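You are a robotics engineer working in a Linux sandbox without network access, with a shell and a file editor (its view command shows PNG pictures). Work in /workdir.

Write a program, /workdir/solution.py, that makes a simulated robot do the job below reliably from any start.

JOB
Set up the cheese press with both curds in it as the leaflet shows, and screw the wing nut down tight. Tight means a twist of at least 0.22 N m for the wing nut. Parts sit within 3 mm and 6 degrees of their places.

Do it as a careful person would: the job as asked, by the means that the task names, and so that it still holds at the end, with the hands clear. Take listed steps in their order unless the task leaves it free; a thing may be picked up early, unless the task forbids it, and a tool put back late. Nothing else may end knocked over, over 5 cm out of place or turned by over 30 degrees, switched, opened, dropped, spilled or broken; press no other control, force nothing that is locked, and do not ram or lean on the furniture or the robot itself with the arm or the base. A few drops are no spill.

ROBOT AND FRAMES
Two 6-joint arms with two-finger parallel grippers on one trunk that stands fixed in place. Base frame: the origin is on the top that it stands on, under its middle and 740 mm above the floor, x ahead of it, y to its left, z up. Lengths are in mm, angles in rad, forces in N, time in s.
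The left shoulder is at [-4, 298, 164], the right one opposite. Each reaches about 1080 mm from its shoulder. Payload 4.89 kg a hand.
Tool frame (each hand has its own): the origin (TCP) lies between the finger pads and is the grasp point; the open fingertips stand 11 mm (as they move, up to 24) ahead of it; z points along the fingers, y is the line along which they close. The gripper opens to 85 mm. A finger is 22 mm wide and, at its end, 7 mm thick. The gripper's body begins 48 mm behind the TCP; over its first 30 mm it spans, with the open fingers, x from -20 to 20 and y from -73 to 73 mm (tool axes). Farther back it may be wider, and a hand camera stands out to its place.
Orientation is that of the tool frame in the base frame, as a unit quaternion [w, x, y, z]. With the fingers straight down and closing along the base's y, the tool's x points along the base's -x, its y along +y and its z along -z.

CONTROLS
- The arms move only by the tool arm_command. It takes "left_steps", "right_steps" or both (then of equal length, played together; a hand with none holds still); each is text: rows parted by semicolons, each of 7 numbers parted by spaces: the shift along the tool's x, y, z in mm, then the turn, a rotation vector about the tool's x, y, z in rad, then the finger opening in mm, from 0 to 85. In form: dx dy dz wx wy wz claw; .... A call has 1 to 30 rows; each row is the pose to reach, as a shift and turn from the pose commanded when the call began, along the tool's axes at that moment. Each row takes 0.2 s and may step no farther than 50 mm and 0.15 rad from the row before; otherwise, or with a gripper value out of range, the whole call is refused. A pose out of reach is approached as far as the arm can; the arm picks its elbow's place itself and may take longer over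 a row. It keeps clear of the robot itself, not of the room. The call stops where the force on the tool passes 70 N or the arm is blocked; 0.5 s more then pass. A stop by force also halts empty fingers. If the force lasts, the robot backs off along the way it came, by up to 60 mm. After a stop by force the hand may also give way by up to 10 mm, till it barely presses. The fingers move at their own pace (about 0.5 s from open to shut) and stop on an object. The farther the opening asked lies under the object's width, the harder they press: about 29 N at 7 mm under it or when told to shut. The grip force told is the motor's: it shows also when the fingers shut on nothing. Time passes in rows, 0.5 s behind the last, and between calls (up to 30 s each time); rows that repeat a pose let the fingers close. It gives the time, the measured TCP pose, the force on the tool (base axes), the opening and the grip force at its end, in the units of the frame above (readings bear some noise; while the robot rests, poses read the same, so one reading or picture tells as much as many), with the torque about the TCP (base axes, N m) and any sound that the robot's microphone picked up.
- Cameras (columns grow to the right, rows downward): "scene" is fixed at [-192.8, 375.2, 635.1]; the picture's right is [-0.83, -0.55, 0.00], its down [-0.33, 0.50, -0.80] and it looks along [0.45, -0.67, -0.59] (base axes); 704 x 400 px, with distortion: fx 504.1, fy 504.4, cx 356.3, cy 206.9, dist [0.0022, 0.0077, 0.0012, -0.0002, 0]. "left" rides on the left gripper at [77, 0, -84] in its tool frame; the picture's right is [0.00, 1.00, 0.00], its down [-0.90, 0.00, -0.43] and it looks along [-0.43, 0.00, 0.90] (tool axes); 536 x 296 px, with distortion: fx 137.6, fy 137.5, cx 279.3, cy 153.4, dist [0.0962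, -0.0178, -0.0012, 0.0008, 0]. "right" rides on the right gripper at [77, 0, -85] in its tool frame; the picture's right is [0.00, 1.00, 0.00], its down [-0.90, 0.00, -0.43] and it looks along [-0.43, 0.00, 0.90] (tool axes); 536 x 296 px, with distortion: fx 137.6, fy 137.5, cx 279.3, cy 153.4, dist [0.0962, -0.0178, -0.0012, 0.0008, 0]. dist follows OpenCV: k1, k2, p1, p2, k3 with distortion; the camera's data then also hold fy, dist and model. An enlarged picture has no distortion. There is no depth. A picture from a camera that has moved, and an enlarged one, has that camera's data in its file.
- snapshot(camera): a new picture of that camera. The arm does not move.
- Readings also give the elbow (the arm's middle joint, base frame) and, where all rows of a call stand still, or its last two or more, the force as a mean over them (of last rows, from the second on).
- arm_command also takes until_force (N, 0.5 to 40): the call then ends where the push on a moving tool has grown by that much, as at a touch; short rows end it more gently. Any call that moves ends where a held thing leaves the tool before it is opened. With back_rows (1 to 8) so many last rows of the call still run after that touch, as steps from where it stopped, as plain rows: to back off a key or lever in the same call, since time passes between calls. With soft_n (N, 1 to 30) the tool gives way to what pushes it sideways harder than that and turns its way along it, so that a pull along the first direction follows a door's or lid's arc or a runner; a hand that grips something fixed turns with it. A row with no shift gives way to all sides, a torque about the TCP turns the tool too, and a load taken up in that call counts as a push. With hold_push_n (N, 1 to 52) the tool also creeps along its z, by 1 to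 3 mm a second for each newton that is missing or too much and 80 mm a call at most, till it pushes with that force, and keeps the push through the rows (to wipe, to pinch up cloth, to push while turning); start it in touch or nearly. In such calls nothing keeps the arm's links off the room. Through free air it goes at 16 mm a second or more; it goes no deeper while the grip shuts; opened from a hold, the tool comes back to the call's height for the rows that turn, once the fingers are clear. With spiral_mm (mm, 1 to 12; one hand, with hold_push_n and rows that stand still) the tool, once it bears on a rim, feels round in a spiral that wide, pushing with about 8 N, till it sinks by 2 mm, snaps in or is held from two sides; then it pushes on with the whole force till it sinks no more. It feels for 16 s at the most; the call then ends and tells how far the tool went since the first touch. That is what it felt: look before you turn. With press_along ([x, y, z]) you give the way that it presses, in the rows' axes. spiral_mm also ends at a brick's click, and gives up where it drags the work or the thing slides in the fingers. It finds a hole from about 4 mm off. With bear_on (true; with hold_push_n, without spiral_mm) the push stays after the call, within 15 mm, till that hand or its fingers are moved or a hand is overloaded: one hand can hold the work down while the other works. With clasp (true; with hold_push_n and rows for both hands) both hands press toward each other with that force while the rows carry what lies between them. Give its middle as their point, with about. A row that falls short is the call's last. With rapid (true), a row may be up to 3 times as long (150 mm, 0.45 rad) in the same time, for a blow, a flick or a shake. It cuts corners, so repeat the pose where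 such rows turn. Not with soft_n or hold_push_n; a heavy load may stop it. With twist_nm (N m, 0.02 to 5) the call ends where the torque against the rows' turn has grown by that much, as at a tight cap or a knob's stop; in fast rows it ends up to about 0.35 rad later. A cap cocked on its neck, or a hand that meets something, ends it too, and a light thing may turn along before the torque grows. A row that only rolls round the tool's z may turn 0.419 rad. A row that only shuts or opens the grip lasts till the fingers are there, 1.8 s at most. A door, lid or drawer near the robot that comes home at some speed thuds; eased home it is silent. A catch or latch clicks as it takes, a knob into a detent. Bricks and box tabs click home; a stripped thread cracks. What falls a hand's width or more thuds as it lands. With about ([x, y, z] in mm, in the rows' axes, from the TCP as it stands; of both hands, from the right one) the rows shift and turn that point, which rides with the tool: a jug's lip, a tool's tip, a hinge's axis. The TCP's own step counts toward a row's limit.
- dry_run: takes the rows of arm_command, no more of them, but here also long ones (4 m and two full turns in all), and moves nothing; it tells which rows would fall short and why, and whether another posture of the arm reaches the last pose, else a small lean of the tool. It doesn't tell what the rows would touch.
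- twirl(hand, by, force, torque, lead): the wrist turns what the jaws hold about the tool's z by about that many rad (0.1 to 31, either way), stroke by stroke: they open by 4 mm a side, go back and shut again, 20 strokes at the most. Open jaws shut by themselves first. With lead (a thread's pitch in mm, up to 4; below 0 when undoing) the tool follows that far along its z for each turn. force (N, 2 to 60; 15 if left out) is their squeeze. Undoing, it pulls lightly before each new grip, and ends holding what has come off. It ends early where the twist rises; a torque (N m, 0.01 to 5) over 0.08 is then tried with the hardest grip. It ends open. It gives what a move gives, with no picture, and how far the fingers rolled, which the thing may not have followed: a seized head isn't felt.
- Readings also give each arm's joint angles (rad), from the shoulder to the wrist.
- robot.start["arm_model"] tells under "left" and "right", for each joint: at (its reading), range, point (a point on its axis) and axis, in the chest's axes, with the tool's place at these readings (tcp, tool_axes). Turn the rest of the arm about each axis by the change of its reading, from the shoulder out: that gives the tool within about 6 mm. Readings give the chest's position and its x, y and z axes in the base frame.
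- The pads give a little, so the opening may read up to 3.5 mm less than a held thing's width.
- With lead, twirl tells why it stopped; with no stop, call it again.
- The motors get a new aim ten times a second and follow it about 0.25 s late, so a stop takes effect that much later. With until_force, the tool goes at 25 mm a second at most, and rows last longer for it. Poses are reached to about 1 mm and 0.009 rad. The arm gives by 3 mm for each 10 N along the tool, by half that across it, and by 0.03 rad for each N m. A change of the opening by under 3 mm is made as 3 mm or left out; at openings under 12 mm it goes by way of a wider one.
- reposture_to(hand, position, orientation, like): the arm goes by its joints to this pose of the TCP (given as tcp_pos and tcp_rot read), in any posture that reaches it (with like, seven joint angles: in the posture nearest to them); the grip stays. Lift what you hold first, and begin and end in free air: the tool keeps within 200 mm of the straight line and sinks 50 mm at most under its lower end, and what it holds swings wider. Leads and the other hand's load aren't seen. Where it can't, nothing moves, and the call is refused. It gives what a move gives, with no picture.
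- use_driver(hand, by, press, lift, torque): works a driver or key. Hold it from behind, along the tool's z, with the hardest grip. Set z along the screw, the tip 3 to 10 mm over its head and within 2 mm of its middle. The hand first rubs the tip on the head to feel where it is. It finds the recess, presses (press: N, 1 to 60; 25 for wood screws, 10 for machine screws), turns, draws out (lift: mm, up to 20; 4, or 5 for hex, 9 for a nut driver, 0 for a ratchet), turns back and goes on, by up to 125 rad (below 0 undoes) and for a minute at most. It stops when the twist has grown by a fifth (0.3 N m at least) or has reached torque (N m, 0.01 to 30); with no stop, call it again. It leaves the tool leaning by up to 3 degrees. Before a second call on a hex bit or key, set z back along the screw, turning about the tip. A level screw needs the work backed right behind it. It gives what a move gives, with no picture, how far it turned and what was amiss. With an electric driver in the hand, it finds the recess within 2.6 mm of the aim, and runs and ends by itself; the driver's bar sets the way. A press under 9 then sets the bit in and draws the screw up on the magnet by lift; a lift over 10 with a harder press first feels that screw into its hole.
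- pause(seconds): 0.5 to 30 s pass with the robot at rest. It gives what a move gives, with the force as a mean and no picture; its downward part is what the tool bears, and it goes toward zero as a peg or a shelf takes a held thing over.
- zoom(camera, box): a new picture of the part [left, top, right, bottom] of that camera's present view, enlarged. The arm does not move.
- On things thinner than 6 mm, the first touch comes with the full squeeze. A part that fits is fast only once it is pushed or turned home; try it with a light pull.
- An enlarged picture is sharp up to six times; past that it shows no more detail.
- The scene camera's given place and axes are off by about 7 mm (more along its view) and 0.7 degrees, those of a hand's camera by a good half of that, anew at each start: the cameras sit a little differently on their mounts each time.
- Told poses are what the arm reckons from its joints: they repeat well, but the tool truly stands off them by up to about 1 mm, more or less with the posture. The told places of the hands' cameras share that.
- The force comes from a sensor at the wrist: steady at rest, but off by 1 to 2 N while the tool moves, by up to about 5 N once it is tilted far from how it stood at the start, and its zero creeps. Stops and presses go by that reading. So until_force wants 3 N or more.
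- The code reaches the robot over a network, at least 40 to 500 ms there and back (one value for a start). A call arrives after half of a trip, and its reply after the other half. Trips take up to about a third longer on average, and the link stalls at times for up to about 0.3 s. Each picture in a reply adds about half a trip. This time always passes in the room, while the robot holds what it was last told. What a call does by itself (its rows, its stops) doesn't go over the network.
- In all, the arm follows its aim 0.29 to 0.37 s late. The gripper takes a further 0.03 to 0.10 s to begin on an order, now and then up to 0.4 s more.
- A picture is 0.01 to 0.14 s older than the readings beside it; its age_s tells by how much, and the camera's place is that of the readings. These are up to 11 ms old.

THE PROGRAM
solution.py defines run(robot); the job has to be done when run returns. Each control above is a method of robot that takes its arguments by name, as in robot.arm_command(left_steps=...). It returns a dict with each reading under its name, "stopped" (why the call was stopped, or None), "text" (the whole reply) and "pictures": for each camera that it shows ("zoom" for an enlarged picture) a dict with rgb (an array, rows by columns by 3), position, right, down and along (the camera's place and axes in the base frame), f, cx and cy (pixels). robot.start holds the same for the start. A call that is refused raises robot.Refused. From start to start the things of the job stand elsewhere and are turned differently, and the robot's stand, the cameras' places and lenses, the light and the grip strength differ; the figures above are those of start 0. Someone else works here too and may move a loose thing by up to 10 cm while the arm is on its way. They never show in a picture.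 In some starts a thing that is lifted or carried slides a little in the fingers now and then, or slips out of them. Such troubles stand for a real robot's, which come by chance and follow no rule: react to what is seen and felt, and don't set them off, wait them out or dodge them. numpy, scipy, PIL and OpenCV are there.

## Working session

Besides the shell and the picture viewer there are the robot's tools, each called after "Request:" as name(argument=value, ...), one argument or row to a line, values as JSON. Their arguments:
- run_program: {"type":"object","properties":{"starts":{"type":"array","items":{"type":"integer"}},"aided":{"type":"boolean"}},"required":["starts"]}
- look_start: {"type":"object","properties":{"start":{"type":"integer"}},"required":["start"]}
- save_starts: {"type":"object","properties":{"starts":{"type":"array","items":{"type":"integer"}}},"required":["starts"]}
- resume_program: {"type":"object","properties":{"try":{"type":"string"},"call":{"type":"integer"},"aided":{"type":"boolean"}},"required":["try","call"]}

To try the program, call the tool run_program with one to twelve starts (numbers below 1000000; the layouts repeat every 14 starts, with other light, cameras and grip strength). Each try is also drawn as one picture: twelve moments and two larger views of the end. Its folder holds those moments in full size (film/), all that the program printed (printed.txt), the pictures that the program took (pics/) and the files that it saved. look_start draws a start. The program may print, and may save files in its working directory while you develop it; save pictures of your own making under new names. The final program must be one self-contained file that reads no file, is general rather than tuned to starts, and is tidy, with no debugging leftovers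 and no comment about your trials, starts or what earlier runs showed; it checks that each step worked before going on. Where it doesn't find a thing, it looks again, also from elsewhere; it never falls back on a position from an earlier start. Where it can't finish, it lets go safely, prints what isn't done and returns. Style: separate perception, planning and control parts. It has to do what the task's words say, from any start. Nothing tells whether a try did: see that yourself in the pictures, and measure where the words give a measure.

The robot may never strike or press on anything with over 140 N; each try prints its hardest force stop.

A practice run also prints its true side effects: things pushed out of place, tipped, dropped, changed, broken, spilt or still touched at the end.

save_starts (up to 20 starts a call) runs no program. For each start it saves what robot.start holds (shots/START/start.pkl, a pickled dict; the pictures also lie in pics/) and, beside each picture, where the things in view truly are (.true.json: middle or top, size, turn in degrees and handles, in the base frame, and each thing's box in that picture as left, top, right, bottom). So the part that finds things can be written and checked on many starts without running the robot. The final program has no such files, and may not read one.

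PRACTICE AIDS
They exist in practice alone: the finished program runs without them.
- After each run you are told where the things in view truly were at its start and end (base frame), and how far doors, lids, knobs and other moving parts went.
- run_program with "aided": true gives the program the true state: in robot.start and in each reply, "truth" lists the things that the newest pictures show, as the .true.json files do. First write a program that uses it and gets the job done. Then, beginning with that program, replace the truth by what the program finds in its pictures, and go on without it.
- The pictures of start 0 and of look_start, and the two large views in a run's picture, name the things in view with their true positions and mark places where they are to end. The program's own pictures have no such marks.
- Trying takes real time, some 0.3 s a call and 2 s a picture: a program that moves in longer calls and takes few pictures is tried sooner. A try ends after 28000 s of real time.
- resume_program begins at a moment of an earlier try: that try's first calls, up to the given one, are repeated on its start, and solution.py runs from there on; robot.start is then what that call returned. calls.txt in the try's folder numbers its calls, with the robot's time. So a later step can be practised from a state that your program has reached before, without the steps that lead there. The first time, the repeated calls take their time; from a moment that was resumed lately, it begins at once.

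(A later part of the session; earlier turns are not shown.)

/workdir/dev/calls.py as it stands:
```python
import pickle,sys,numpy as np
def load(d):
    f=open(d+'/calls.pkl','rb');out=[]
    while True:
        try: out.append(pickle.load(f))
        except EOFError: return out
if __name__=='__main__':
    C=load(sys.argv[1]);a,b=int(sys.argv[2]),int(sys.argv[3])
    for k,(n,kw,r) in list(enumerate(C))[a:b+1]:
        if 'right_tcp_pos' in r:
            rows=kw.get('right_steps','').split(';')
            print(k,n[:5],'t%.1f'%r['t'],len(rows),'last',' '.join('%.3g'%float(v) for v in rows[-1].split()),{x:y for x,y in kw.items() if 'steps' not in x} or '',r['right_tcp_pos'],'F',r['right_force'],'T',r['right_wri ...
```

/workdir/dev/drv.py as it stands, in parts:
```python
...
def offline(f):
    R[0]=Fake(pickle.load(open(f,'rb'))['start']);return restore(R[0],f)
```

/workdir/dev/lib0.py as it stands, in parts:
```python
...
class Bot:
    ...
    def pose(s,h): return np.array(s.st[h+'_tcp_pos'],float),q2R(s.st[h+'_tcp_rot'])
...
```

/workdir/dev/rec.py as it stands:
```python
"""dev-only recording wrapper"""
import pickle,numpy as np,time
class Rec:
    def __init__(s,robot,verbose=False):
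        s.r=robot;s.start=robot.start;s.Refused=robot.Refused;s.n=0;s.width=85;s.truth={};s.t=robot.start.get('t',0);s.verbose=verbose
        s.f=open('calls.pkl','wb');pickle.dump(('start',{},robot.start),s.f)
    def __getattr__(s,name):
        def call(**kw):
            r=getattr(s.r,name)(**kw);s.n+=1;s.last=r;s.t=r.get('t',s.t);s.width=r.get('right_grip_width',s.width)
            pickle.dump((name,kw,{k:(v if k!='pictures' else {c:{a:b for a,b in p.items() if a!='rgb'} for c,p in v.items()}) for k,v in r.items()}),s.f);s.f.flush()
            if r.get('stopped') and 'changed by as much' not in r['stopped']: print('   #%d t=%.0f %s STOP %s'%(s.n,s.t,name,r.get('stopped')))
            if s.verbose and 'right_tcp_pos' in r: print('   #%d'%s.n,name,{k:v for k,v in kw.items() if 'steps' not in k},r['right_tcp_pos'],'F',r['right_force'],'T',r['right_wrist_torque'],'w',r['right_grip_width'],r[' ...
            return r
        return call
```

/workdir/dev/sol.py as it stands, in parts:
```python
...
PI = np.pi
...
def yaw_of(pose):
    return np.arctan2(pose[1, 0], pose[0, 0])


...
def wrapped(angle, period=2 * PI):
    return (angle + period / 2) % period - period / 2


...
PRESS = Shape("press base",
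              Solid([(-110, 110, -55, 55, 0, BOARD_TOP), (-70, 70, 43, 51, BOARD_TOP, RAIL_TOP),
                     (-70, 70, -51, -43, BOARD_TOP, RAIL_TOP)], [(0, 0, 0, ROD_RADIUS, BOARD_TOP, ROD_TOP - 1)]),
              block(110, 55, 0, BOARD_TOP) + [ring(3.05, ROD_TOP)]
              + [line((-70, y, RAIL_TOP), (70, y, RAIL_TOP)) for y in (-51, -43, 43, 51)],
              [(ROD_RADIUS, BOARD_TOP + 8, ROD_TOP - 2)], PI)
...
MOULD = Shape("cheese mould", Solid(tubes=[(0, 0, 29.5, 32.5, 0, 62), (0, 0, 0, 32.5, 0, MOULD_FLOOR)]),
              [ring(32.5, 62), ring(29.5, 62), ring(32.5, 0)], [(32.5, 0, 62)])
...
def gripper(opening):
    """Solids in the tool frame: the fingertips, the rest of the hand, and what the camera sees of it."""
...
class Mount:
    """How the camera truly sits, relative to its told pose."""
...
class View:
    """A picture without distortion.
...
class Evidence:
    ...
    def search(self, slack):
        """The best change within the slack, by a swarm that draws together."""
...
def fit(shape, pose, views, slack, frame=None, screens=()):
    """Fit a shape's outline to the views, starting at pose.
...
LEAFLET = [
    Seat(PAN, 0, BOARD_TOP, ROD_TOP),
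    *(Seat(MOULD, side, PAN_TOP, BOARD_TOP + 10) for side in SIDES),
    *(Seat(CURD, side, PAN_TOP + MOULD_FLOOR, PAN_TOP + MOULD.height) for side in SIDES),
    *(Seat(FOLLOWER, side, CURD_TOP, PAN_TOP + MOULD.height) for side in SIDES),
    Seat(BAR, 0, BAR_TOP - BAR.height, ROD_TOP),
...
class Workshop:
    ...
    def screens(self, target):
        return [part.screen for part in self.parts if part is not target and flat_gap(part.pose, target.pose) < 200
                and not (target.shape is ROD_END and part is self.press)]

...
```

View /workdir/dev/a.png

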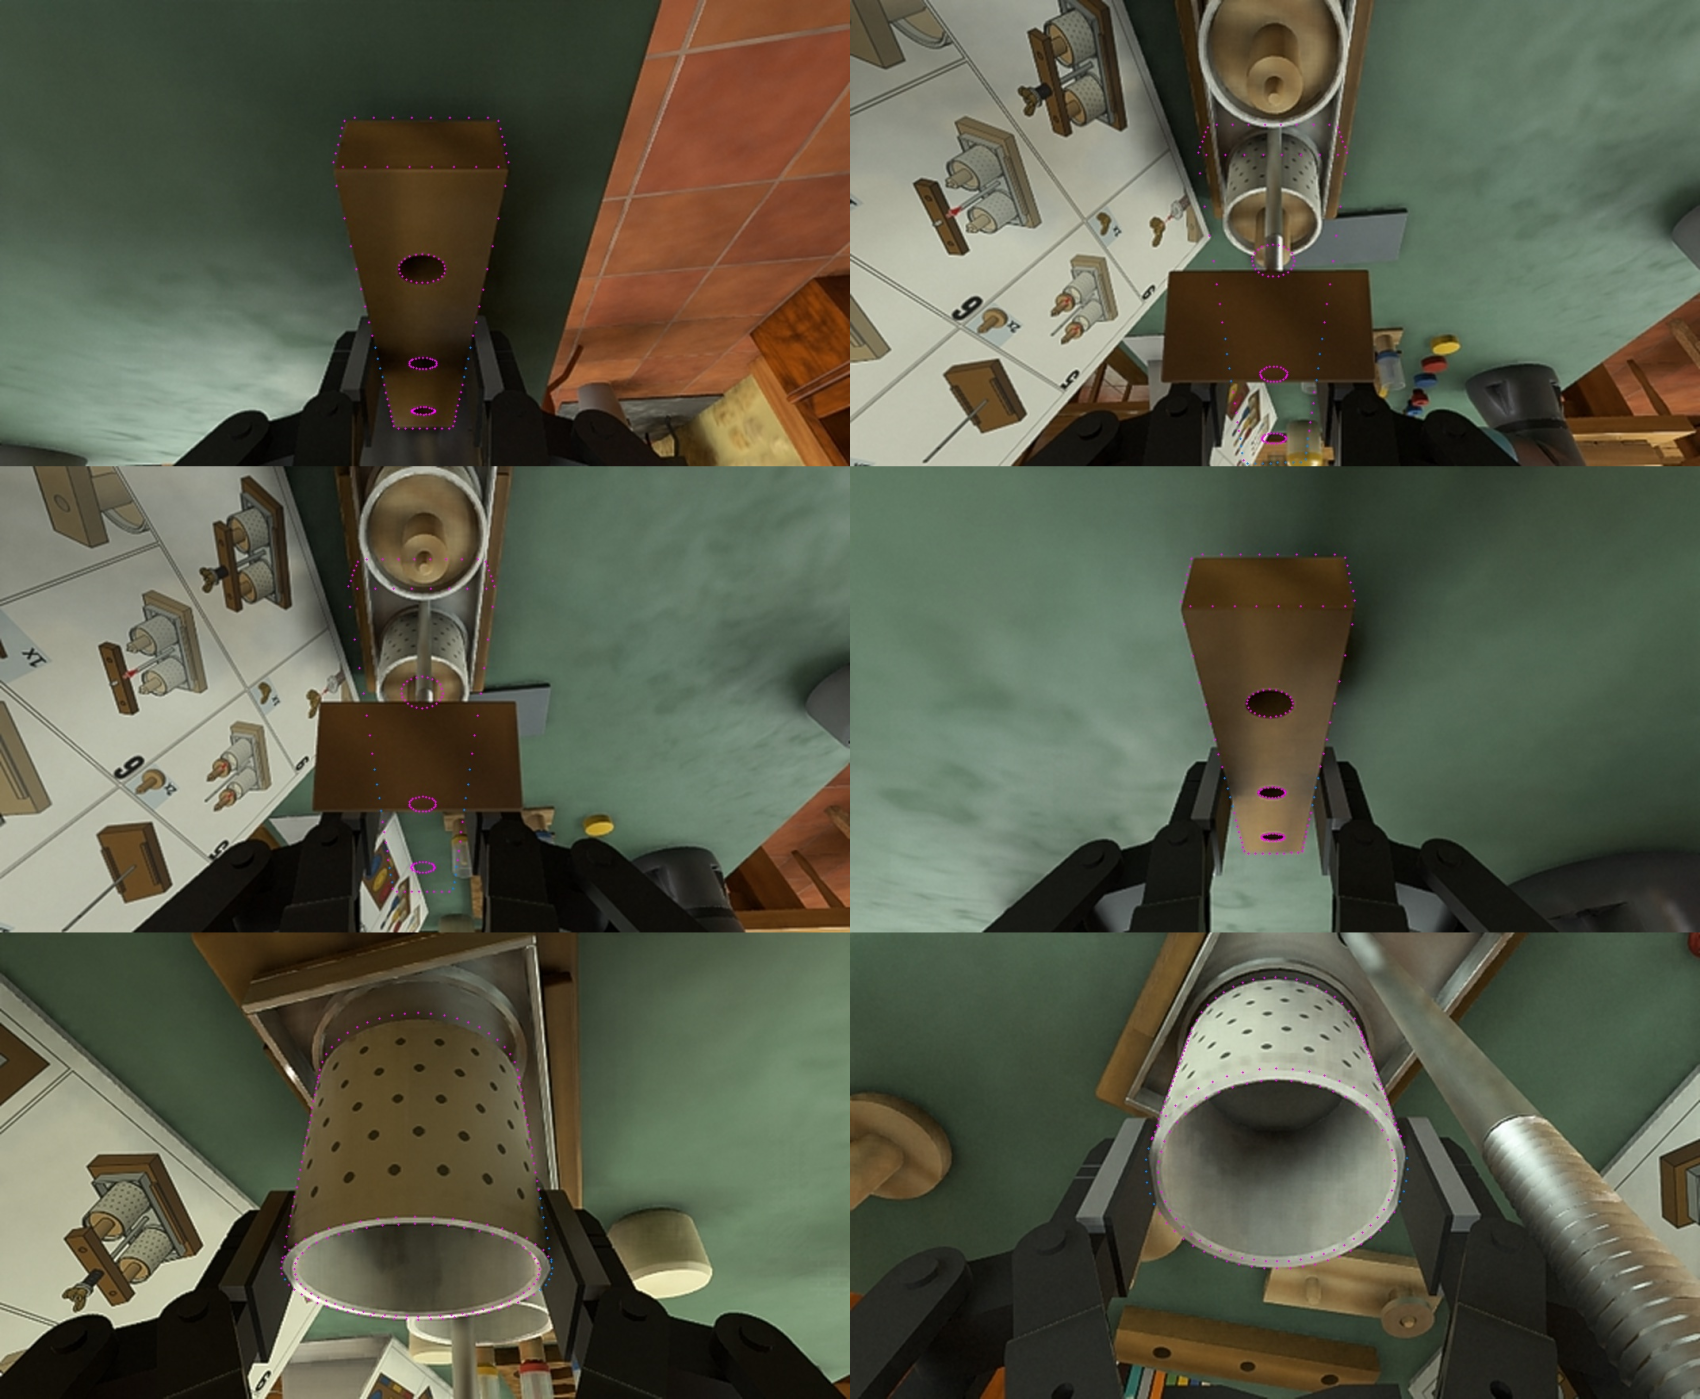

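```bash
cd /workdir/dev && cat > place_err.py <<'EOF'
"""offset of a part from nominal (and of its mould) around the release, in level tool axes"""
import sys,re,numpy as np
from calls import load
from scipy.spatial.transform import Rotation
np.set_printoptions(precision=1,suppress=True,sign=' ',floatmode='fixed')
NAME=sys.argv[1];S=[]
for d in sys.argv[2:]:
    C=load(d);log=open(d+'/log.txt').read().splitlines()
    def truth(k,name,near):
        for j in range(k,0,-1):
            T=[t for t in C[j][2].get('truth') or [] if t['name']==name and np.hypot(*(np.array(t['centre'][:2])-near))<25]
            if T: return T[0] if k-j<4 or name!=NAME else None
    for i,l in enumerate(log):
        if 'built '+NAME not in l: continue
        low=[x for x in log[:i] if 'lowered' in x][-1];k=int(re.match(r'\[#(\d+)',low)[1]);kb=int(re.match(r'\[#(\d+)',l)[1])
        g=[x for x in log[:i] if '] grasp' in x][-1].split(')')[-1].split()[0]
        r=C[k][2];w,x,y,z=r['right_tcp_rot'];M=Rotation.from_quat([x,y,z,w]).as_matrix();ey=M[:2,1]/np.hypot(*M[:2,1]);A=np.array([[-ey[1],ey[0]],ey])
        P=[t for j in range(k,0,-1) for t in C[j][2].get('truth') or [] if t['name']=='press base'][0]
        u=np.array([np.cos(np.radians(P['yaw'])),np.sin(np.radians(P['yaw']))]);p=np.array(P['centre'][:2])
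        t=truth(kb,NAME,p+52*u) if (np.array(r['right_tcp_pos'][:2])-p)@u>0 else None
        s=1 if (np.array(r['right_tcp_pos'][:2])+15*M[:2,2]-p)@u>0 else -1;nom=p+52*s*u
        def off(j,name):
            t=truth(j,name,nom);return A@(np.array(t['centre'][:2])-nom) if t else np.full(2,np.nan)
        k0=k
        while C[k0][1].get('until_force'): k0-=1
        guide='cheese mould'
        row=[off(k0,NAME),off(k,NAME),off(k+1,NAME),off(kb,NAME),off(k0,guide),off(k,guide),off(kb,guide)]
        conf=re.search(r'\[([^#\]]*)\]',[x for x in log[:i] if 'confirm' in x][-1])[1].split()
        S.append(row);print(d[-2:],'tilt',g[:5].rjust(5),'above',row[0],'low',row[1],'rel',row[2],'end',row[3],'| mould',*row[4:],'| seen',A@np.array(conf[:2],float))
S=np.array(S);print('mean',*np.nanmean(S,0));print('std ',*np.nanstd(S,0))
print('above-mould',np.nanmean(S[:,0]-S[:,4],0),np.nanstd(S[:,0]-S[:,4],0),'end-mould',np.nanmean(S[:,3]-S[:,6],0),np.nanstd(S[:,3]-S[:,6],0))
EOF
python3 place_err.py curd ../runs/026_*; python3 place_err.py "cheese mould" ../runs/026_* | cut -c1-78,122-
```

```text
42 tilt  0.00 above [-1.1  1.3] low [-1.5  0.4] rel [-0.3  3.1] end [-0.3  3.1] | mould [-0.6 -0.0] [-0.6 -0.0] [ 0.2  1.8] | seen [-0.2  2.9]
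42 tilt 14.32 above [-0.4  1.9] low [-0.4  1.9] rel [-0.0  4.1] end [-0.0  4.1] | mould [ 0.4  1.3] [ 0.4  1.3] [ 1.0  2.1] | seen [-0.4  2.3]
45 tilt  0.00 above [-0.6 -0.3] low [-0.6 -0.3] rel [ 0.7 -3.7] end [ 0.7 -3.7] | mould [ 0.2 -0.9] [ 0.2 -0.9] [-0.4 -1.7] | seen [ 0.5 -3.2]
45 tilt  0.00 above [-0.0 -0.6] low [-0.4  0.3] rel [-1.1 -3.3] end [-1.1 -3.3] | mould [-0.4  0.3] [-0.4  0.3] [-0.9 -1.0] | seen [-0.2 -3.4]
46 tilt  0.00 above [-2.2  0.4] low [-1.3 -0.1] rel [-1.3 -0.1] end [-1.3 -0.1] | mould [-0.8  0.8] [-0.8  0.8] [-0.8  0.8] | seen [-0.2 -0.9]
46 tilt  0.00 above [ 0.8  2.2] low [ 1.3  1.4] rel [ 1.3  1.4] end [ 1.3  1.4] | mould [ 0.8  2.2] [ 0.8  2.2] [ 0.8  2.2] | seen [ 0.7  0.0]
47 tilt  0.00 above [ 1.4  0.0] low [ 0.7 -0.7] rel [ 0.7 -0.7] end [ 0.7 -0.7] | mould [ 0.7 -0.7] [ 0.7 -0.7] [ 0.7 -0.7] | seen [ 0.6 -0.1]
47 tilt  0.00 above [-1.8 -0.7] low [-1.5 -1.7] rel [-1.5 -1.7] end [-1.5 -1.7] | mould [-0.5 -1.3] [-0.5 -1.3] [-0.5 -1.3] | seen [-1.0  0.0]
48 tilt  0.00 above [ 0.2 -1.5] low [ 1.1 -2.0] rel [-0.3 -2.4] end [-0.3 -2.4] | mould [ 1.1 -2.0] [ 1.1 -2.0] [ 1.1 -2.0] | seen [-0.5 -1.0]
48 tilt  0.00 above [-1.8  1.1] low [-3.1  1.5] rel [-4.0  1.1] end [-4.0  1.1] | mould [-1.8  1.1] [-1.8  1.1] [-2.6  0.6] | seen [-2.0  0.4]
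49 tilt  0.00 above [-2.7 -0.7] low [-3.2 -1.6] rel [-2.4 -2.1] end [-2.4 -2.1] | mould [-1.9 -1.2] [-1.9 -1.2] [-1.4 -0.4] | seen [-0.6 -1.5]
49 tilt  0.00 above [ 1.4 -0.4] low [ 1.4 -0.4] rel [ 0.5 -0.9] end [ 0.5 -0.9] | mould [ 0.9  0.5] [ 0.9  0.5] [ 0.9  0.5] | seen [ 0.3 -1.4]
50 tilt  0.00 above [-1.9  1.4] low [-1.5  2.4] rel [-2.0  3.7] end [-2.0  3.7] | mould [-1.9  1.4] [-1.9  1.4] [-1.5  2.4] | seen [-0.6  2.0]
50 tilt  0.00 above [ 1.6  0.7] low [ 1.6  0.7] rel [ 1.6  0.7] end [ 1.6  0.7] | mould [ 0.2  0.9] [ 0.2  0.9] [ 0.2  0.9] | seen [ 0.1 -0.1]
52 tilt  0.00 above [-0.2  0.9] low [-0.2  0.9] rel [-0.2  0.9] end [-0.2  0.9] | mould [-0.9  0.2] [-0.9  0.2] [-0.9  0.2] | seen [-0.0  0.5]
52 tilt 14.32 above [-1.7 -1.9] low [-0.9 -1.4] rel [-0.2  1.3] end [-0.2  1.3] | mould [-0.9 -1.4] [-0.9 -1.4] [-0.5 -0.0] | seen [ 1.0  3.0]
53 tilt  0.00 above [-1.7  1.3] low [-1.3  2.2] rel [-3.1  0.8] end [-3.1  0.8] | mould [-0.8  0.8] [-0.8  0.8] [-0.8  0.8] | seen [-1.8 -0.0]
53 tilt  0.00 above [ 0.8 -1.4] low [ 0.8 -1.4] rel [-0.9 -2.5] end [-0.9 -2.5] | mould [ 0.2 -0.6] [ 0.2 -0.6] [ 0.2 -0.6] | seen [-2.3 -1.2]
54 tilt  0.00 above [-0.5 -0.9] low [ 0.4 -1.4] rel [ 0.4 -1.4] end [ 0.4 -1.4] | mould [-0.5 -0.9] [-0.5 -0.9] [-0.5 -0.9] | seen [ 0.4 -0.5]
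54 tilt  0.00 above [-1.9  1.2] low [-1.9  1.2] rel [-3.2  1.6] end [-3.2  1.6] | mould [-0.5  0.9] [-0.5  0.9] [-1.4  0.4] | seen [-2.6  0.6]
55 tilt  0.00 above [-0.3 -1.7] low [-0.3 -1.7] rel [-2.3 -2.7] end [-2.3 -2.7] | mould [-0.3 -1.7] [-0.3 -1.7] [-0.3 -1.7] | seen [-1.4 -1.9]
55 tilt 14.32 above [-0.0 -0.5] low [ 1.4 -0.3] rel [-0.5  2.3] end [-0.5  2.3] | mould [-0.0 -0.5] [-0.0 -0.5] [-0.2  0.9] | seen [-0.6  2.7]
57 tilt  0.00 above [-0.8 -0.7] low [-0.8 -0.7] rel [-1.3 -3.5] end [-1.3 -3.5] | mould [-0.8 -0.7] [-0.8 -0.7] [-0.2 -1.5] | seen [-0.4 -2.8]
57 tilt  0.00 above [-0.9 -0.1] low [-1.9 -0.2] rel [-1.9 -0.2] end [-1.9 -0.2] | mould [-0.9 -0.1] [-0.9 -0.1] [-0.9 -0.1] | seen [-1.7 -0.4]
mean [-0.6  0.0] [-0.5 -0.0] [-0.9 -0.2] [-0.9 -0.2] [-0.4 -0.1] [-0.4 -0.1] [-0.4  0.1]
std  [ 1.2  1.2] [ 1.4  1.3] [ 1.4  2.2] [ 1.4  2.2] [ 0.8  1.1] [ 0.8  1.1] [ 0.9  1.3]
above-mould [-0.2  0.1] [ 0.7  0.5] end-mould [-0.5 -0.2] [ 1.0  1.2]
42 tilt  0.00 above [-0.2  0.9] low [-0.6 -0.0] rel [-0.6 -0.0] end [-0.6 -0.00] | seen [-0.5  0.3]
42 tilt  0.00 above [-0.3 -0.5] low [ 1.1 -0.7] rel [ 1.1 -0.7] end [ 1.1 -0.77] | seen [ 0.6 -0.6]
45 tilt 14.32 above [-0.9 -0.0] low [-0.9 -0.0] rel [-0.9 -0.0] end [-0.9 -0.00] | seen [ 0.3 -0.1]
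45 tilt  0.00 above [-0.4  0.3] low [-0.4  0.3] rel [-0.4  0.3] end [-0.4  0.33] | seen [-0.6  0.1]
46 tilt  0.00 above [-0.8 -1.4] low [-1.7 -1.0] rel [-0.8  0.8] end [-0.8  0.88] | seen [ 0.3  0.9]
46 tilt 25.78 above [-2.3 -0.4] low [-2.3 -0.4] rel [-2.3 -0.4] end [-2.3 -0.44] | seen [-0.6 -0.3]
47 tilt  0.00 above [ 0.7 -0.7] low [ 0.7 -0.7] rel [ 0.7 -0.7] end [ 0.7 -0.77] | seen [-0.1  0.1]
47 tilt  0.00 above [ 1.4 -0.2] low [ 1.4 -0.2] rel [ 1.4 -0.2] end [ 1.4 -0.22] | seen [ 0.2 -0.3]
48 tilt  0.00 above [ 0.2 -1.5] low [ 1.0 -2.0] rel [ 1.0 -2.0] end [ 1.0 -2.00] | seen [ 0.6 -0.1]
48 tilt  0.00 above [-1.8  1.1] low [-1.8  1.1] rel [-1.8  1.1] end [-1.8  1.11] | seen [-0.5  0.5]
49 tilt  0.00 above [-2.1 -0.7] low [-2.1 -0.7] rel [-2.1 -0.7] end [-2.1 -0.77] | seen [-0.4 -0.3]
49 tilt  0.00 above [ 0.9  0.5] low [ 0.9  0.5] rel [ 0.9  0.5] end [ 0.9  0.55] | seen [ 0.1 -0.8]
50 tilt  0.00 above [-0.6  1.9] low [-1.5  2.3] rel [-1.5  2.3] end [-1.5  2.33] | seen [-0.6  0.5]
50 tilt 14.32 above [ 1.4  1.1] low [ 0.8  0.3] rel [ 0.0  0.9] end [ 0.0  0.99] | seen [-0.8 -0.5]
52 tilt  0.00 above [-0.9  0.2] low [-0.2  0.9] rel [-0.9  0.2] end [-0.9  0.22] | seen [ 0.1  0.3]
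52 tilt 14.32 above [-1.4  0.9] low [-1.4  0.9] rel [-1.4  0.9] end [-1.4  0.99] | seen [-1.0  0.6]
53 tilt  0.00 above [-0.8  0.8] low [-0.8  0.8] rel [-0.8  0.8] end [-0.8  0.88] | seen [-0.6  0.8]
53 tilt  0.00 above [ 0.8 -1.4] low [ 0.2 -0.6] rel [ 0.2 -0.6] end [ 0.2 -0.66] | seen [-0.1 -0.7]
54 tilt  0.00 above [-0.5 -0.9] low [-0.5 -0.9] rel [-0.5 -0.9] end [-0.5 -0.99] | seen [-0.5 -0.4]
54 tilt  0.00 above [-0.5  0.9] low [-0.5  0.9] rel [-0.5  0.9] end [-0.5  0.99] | seen [-0.3  0.2]
55 tilt  0.00 above [ 0.3 -0.9] low [-0.3 -1.7] rel [-0.3 -1.7] end [-0.3 -1.77] | seen [-0.3 -0.4]
55 tilt  0.00 above [-0.4  0.3] low [-0.4  0.3] rel [-0.4  0.3] end [-0.4  0.33] | seen [-0.5  0.7]
57 tilt  0.00 above [-0.8 -0.7] low [-0.8 -0.7] rel [-0.8 -0.7] end [-0.8 -0.77] | seen [-0.4 -0.2]
57 tilt  0.00 above [-0.9 -0.1] low [-0.9 -0.1] rel [-0.9 -0.1] end [-0.9 -0.11] | seen [-0.8  0.0]
mean [-0.4 -0.0] [-0.5 -0.1] [-0.5  0.0] [-0.5  0.0] [-0.4 -0.0] [-0.5 -0.1] [
std  [ 1.0  0.9] [ 1.0  0.9] [ 1.0  0.9] [ 1.0  0.9] [ 1.0  0.9] [ 1.0  0.9] [
above-mould [ 0.0  0.0] [ 0.0  0.0] end-mould [ 0.0  0.0] [ 0.0  0.0]
```

```bash
cd /workdir && grep -n -B1 'built curd' runs/026_start45/log.txt | cut -c1-100; grep 'lowered' runs/026_start45/log.txt | head -6 | cut -c1-100; cd dev; python3 calls.py ../runs/026_start45 150 156 | cut -c1-170; python3 - <<'EOF'
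import glob
from calls import load
for d in sorted(glob.glob('../runs/026_*')):
    C=load(d);o=[]
    for k,(n,kw,r) in enumerate(C):
        rows=kw.get('right_steps','').split(';')
        if len(rows)==2 and abs(float(rows[0].split()[-1])-49.7)<.01 and C[k-1][2].get('right_grip_width',0)>56: o.append((r['right_grip_width'],r['right_grip_force']))
    print(d[-2:],o[:7])
EOF
```

```text
72-[#161] confirm [ 2.32 -2.31 -0.04] True
73:[#161] built curd
--
83-[#188] confirm [-2.98 -1.56 -0.45] True
84:[#188] built curd
[#80] lowered True [ 0.44 -0.   -1.06] [ 0.4 -0.1 -0.2]
[#105] lowered True [ 0.75 -0.02  1.21] [ 0.1 -0.7  0.7]
[#129] lowered True [0.55 0.19 0.23] [ 0.4 -0.8 -0.2]
[#155] lowered False [0.48 0.11 0.62] [ 0.4 -0.4 -1.1]
[#182] lowered False [-0.12  0.07 -0.06] [-0.3 -0.6 -1.4]
[#207] lowered False [-0.38  0.07  0.69] [-0.8 -0.4 -0.7]
150 arm_c t333.3 10 last 35.3 74.7 1.64 -6e-05 -8e-05 -5e-05 49.7  [345.6, -143.9, 152.2] F [-0.1, -0.3, -1.1] T [0.05, 0.0, 0.02] w 50.1 1.3 
152 arm_c t335.4 4 last 0.0624 0.0391 7.96 0.00147 0.00287 0.00019 49.7  [345.6, -143.9, 144.1] F [-0.2, 0.1, -1.7] T [-0.03, -0.03, 0.04] w 50.1 1.7 
153 arm_c t338.7 12 last 0.0135 0.0438 11 -4e-05 -5e-05 -5e-05 49.7 {'until_force': 4.0} [345.8, -144.0, 133.4] F [-1.0, 0.1, -1.0] T [-0.02, -0.13, 0.01] w 50.1 1.9 
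154 arm_c t340.1 3 last -0.00203 0.0502 9.23 0 0 0 49.7 {'until_force': 4.0} [345.9, -143.8, 123.8] F [0.0, 0.0, -0.8] T [-0.01, 0.01, 0.02] w 50.1 1.4 
155 arm_c t343.6 13 last -0.00264 0.0653 12 0 0 0 49.7 {'until_force': 3} [346.1, -143.9, 112.5] F [0.4, -0.4, -1.1] T [0.06, 0.06, 0.01] w 50.1 2.0 
156 arm_c t345.1 2 last 0 0 0 0 0 0 67  [346.1, -143.9, 112.5] F [0.3, -0.4, -0.1] T [0.06, 0.06, 0.03] w 67.2 0.0 
42 [(50.8, 2.2), (50.8, 2.1), (50.8, 1.9), (50.8, 1.8), (50.8, 2.5), (50.8, 2.9), (50.8, 2.3)]
45 [(50.4, 2.4), (50.1, 2.3)]
46 [(50.0, 1.8), (50.3, 1.3)]
47 [(50.8, 1.9), (50.4, 2.6), (50.8, 1.6), (50.4, 1.7)]
48 [(50.5, 1.8), (50.8, 2.0), (50.8, 1.2), (50.8, 2.6), (50.5, 2.1)]
49 [(49.9, 1.9), (50.4, 2.0)]
50 [(50.4, 1.9), (50.4, 1.5)]
52 [(50.4, 2.6), (50.8, 2.7), (50.4, 1.7)]
53 [(49.5, 1.8), (49.9, 2.1)]
54 [(50.3, 2.4), (50.7, 2.4), (50.3, 2.3)]
55 [(50.5, 2.1), (50.2, 2.1)]
57 [(50.4, 1.9), (49.6, 3.2)]
```

```bash
cd /workdir && cat > solution.py <<'EOF'
def run(robot):
    def show(tag,r):
        print(tag,r['right_grip_width'],r['right_grip_force'],r['right_force'],[(t['name'],t['centre'],t['tilt']) for t in r['truth'] if t['name'] in('curd','cheese mould') and abs(t['centre'][1]+144)<20])
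    show('start',robot.pause(seconds=.5))
    for o in (52.9,56.1,67):
        show(o,robot.arm_command(right_steps=f'0 0 0 0 0 0 {o};0 0 0 0 0 0 {o}'))
    show('end',robot.pause(seconds=.5))
EOF
```

```text
(no output)
```

Request:
resume_program(
  try="026_start45",
  call=155,
  aided=true,
)

```text
start 45: the program ran to its end; ended at 350 s after 5 calls; force stops 0; side effects: none; picture: runs/027_start45/film.png
truly, at the start (base frame, mm): press base middle [340.0, -196.0, 90.0], turned -96.0 degrees; whey pan middle [142.0, -195.0, 8.0], turned 13.0 degrees; cheese mould middle [133.0, -48.0, 31.0], turned 24.0 degrees; curd middle [339.0, 80.0, 25.0], turned -91.0 degrees; follower middle [186.0, -378.0, 27.0], turned 155.0 degrees; cheese mould middle [239.0, 106.0, 31.0], turned 41.0 degrees; curd middle [462.0, -5.0, 29.0], turned 152.0 degrees; follower middle [307.0, -373.0, 27.0], turned -178.0 degrees; crossbar middle [403.0, -451.0, 8.0], turned 9.0 degrees; spring middle [479.0, -143.0, 15.0], turned 25.0 degrees; washer middle [463.0, -367.0, 22.0], turned -78.0 degrees; wing nut middle [449.0, -271.0, 11.0], turned -4.0 degrees; cheese pressing frame leaflet middle [612.0, -237.0, 133.0], turned -90.0 degrees; airlock middle [423.0, 215.0, 43.0], turned -90.0 degrees; curd slate middle [394.0, 12.0, 4.0], turned -97.0 degrees; peg block middle [438.0, -372.0, 13.0], turned 12.0 degrees
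truly, at the end (base frame, mm): press base middle [340.0, -196.0, 90.0], turned -96.0 degrees; whey pan middle [340.0, -196.0, 32.0], turned 83.0 degrees; cheese mould middle [346.0, -145.0, 59.0], turned -160.0 degrees; curd middle [339.0, 80.0, 25.0], turned -91.0 degrees; follower middle [186.0, -378.0, 27.0], turned 155.0 degrees; cheese mould middle [335.0, -248.0, 59.0], turned -67.0 degrees; curd middle [346.0, -144.0, 52.0], turned -171.0 degrees; follower middle [307.0, -373.0, 27.0], turned -178.0 degrees; crossbar middle [403.0, -451.0, 8.0], turned 9.0 degrees; spring middle [479.0, -143.0, 15.0], turned 25.0 degrees; washer middle [463.0, -367.0, 22.0], turned -78.0 degrees; wing nut middle [241.0, -20.0, 11.0], turned 0.0 degrees; curd slate middle [394.0, 12.0, 4.0], turned -97.0 degrees; peg block middle [438.0, -372.0, 13.0], turned 12.0 degrees; cheese pressing frame leaflet middle [612.0, -237.0, 133.0], turned -90.0 degrees; airlock middle [368.0, 215.0, 43.0], turned -90.0 degrees
start 50.1 2.0 [0.2, -0.3, -1.1] [('cheese mould', [346.0, -145.0, 59.0], 0), ('curd', [346.0, -144.0, 84.0], 0)]
52.9 53.2 0.1 [0.3, 0.0, 0.0] [('cheese mould', [346.0, -145.0, 59.0], 0), ('curd', [346.0, -144.0, 52.0], 0)]
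56.1 56.0 0.1 [0.5, -0.3, -0.5] [('cheese mould', [346.0, -145.0, 59.0], 0), ('curd', [346.0, -144.0, 52.0], 0)]
67 67.2 0.1 [0.3, -0.1, -0.3] [('cheese mould', [346.0, -145.0, 59.0], 0), ('curd', [346.0, -144.0, 52.0], 0)]
end 67.2 0.1 [0.2, -0.4, -0.5] [('cheese mould', [346.0, -145.0, 59.0], 0), ('curd', [346.0, -144.0, 52.0], 0)]
```

```bash
cd /workdir/dev && cat > t9.py <<'EOF'
from drv import *
import glob
from calls import load
sol.log=lambda *a,**k:None
D=[]
for d in sorted(glob.glob('../runs/026_*')):
    C=load(d)
    states=sorted(glob.glob(d+'/state_*_built.pkl'))
    for f in sorted(glob.glob(d+'/v*_refit_pan.pkl'))[2:4]:
        k=int(f.split('/v')[-1][:3]);sf=[s for s in states if int(s.split('state_')[1][:3])<k][-1]
        w=offline(sf);_,_,pose,me,V=pickle.load(open(f,'rb'))
        views=[View(p,Mount(me),[(gripper(round(wd))[2],s[0])]+[(MOULD.solid,x) for x in s[1:]]) for p,s,wd in V]
        w.built[LEAFLET[0]].pose=pose
        P,q=fit(PRESS,w.press.pose,views,[1,1,1,0,0,.01],screens=w.screens(w.press))
        T={t['name']:t for j in range(k-6,k+1) for t in C[j][2].get('truth') or []}
        tp,tn=np.array(T['press base']['centre'][:2]),np.array(T['whey pan']['centre'][:2])
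        D.append([*(pose-P)[:2,3],*(tn-tp),*(P[:2,3]-tp),*(w.press.pose[:2,3]-tp),*(pose[:2,3]-tn),np.degrees(wrapped(yaw_of(pose)-yaw_of(P),PI)),np.degrees(yaw_of(P)-yaw_of(w.press.pose))])
        print(d[-2:],k,'q%.2f'%q,np.round(D[-1],1))
D=np.array(D);print('rms',np.sqrt((D**2).mean(0)).round(2));print('corr',np.corrcoef(D[:,:2].ravel(),D[:,2:4].ravel())[0,1],'resid',(D[:,:2]-D[:,2:4]).std(0))
EOF
python3 t9.py
```

```text
42 84 q0.65 [-0.2 -0.3 -1.   0.  -0.7  0.3 -0.5 -0.   0.1  0.  -0.4  0. ]
42 108 q0.64 [-0.5  0.2 -1.   0.  -0.2 -0.3 -0.5 -0.   0.3 -0.1  0.   0.1]
45 101 q0.58 [-0.1  0.   0.   0.  -0.1  0.  -0.5 -0.2 -0.2  0.   0.2 -0.3]
45 125 q0.67 [ 0.1  0.1  0.   0.  -0.3  0.2 -0.5 -0.2 -0.2  0.3 -0.   0. ]Traceback (most recent call last):
  File "/workdir/dev/t9.py", line 10, in <module>
    k=int(f.split('/v')[-1][:3]);sf=[s for s in states if int(s.split('state_')[1][:3])<k][-1]
                                    ~~~~~~~~~~~~~~~~~~~~~~~~~~~~~~~~~~~~~~~~~~~~~~~~~~~~~~^^^^
IndexError: list index out of range
```

```bash
cd /workdir/dev && sed -i "s|    for f in sorted(glob.glob(d+'/v\*_refit_pan.pkl'))\[2:4\]:|    for f in [f for f in sorted(glob.glob(d+'/v*_refit_pan.pkl')) if int(f.split('/v')[-1][:3])>int(states[0].split('state_')[1][:3])][:2]:|" t9.py && python3 t9.py
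```

```text
42 84 q0.65 [-0.2 -0.3 -1.   0.  -0.7  0.3 -0.5 -0.   0.1  0.  -0.4  0. ]
42 108 q0.64 [-0.5  0.2 -1.   0.  -0.2 -0.3 -0.5 -0.   0.3 -0.1  0.   0.1]
45 101 q0.58 [-0.1  0.   0.   0.  -0.1  0.  -0.5 -0.2 -0.2  0.   0.2 -0.3]
45 125 q0.67 [ 0.1  0.1  0.   0.  -0.3  0.2 -0.5 -0.2 -0.2  0.3 -0.   0. ]
46 101 q0.52 [ 1.   0.3  0.   1.   0.   0.9  0.3  0.3  1.   0.2 -0.3  0.1]
46 127 q0.54 [ 0.8  0.8  0.   1.   0.   0.6  0.3  0.3  0.9  0.5  0.  -0.2]
47 84 q0.58 [-0.2 -1.3 -1.  -1.  -0.1 -0.  -0.3 -0.4  0.7 -0.4 -0.4 -0. ]
47 108 q0.66 [-0.6 -0.6 -1.  -1.   0.1 -0.1 -0.3 -0.4  0.4  0.3 -0.3 -0.1]
48 100 q0.58 [ 0.7 -0.8  1.  -1.   0.4 -0.4  0.8 -0.7  0.1 -0.2 -0.1  0.2]
48 124 q0.66 [ 0.3 -0.8  1.  -1.   0.8 -0.4  0.8 -0.7  0.1 -0.2  0.3  0.2]
49 84 q0.57 [ 0.9  0.7  1.   1.  -0.3  0.6 -0.3  0.2 -0.3  0.3  0.  -0.1]
49 110 q0.60 [ 0.7  0.5  1.   1.  -0.5  0.3 -0.3  0.2 -0.7 -0.2  0.1 -0.1]
50 84 q0.63 [-0.1  0.2 -1.   1.  -0.7  1.4 -0.5  0.7  0.2  0.6  0.1 -0.1]
50 109 q0.63 [-0.7  1.3 -1.   1.  -0.1  0.6 -0.5  0.7  0.2  0.8 -0.1 -0.1]
52 115 q0.56 [ 0.6 -0.1  0.   0.  -0.4  0.2  0.  -0.   0.2  0.1 -0.3  0.2]
52 139 q0.64 [-0.1 -0.   0.   0.   0.7 -0.2  0.  -0.   0.6 -0.2 -0.1 -0. ]
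53 84 q0.67 [ 0.2  0.6 -1.   0.  -1.2  0.2 -0.8 -0.3 -0.1  0.7 -0.6  0.2]
53 108 q0.57 [-0.1  1.3 -1.   1.  -0.9 -0.6 -0.8 -0.3 -0.  -0.3 -0.3  0. ]
54 100 q0.63 [ 0.8 -0.4  0.   0.   0.3 -0.1  0.6 -0.4  1.  -0.5 -0.3  0.2]
54 124 q0.67 [ 0.4  0.3  0.   0.   0.5 -0.4  0.6 -0.4  1.  -0.2  0.2  0. ]
55 95 q0.57 [-0.3 -0.7  0.  -1.   0.1 -0.  -0.3 -0.4 -0.2  0.3 -0.6  0.2]
55 119 q0.58 [-0.5 -0.2  0.  -1.   0.  -0.  -0.3 -0.4 -0.4  0.8 -0.1 -0.2]
57 84 q0.58 [ 0.4 -0.7  0.   0.  -0.8  0.6 -0.3 -0.  -0.5 -0.1 -0.3  0.3]
57 109 q0.64 [-0.  -0.   0.   0.  -0.4  0.1 -0.3 -0.  -0.4  0.1 -0.   0.2]
rms [0.53 0.64 0.71 0.74 0.52 0.48 0.49 0.37 0.52 0.39 0.27 0.17]
corr 0.7327652503946676 resid [0.52 0.4 ]
```

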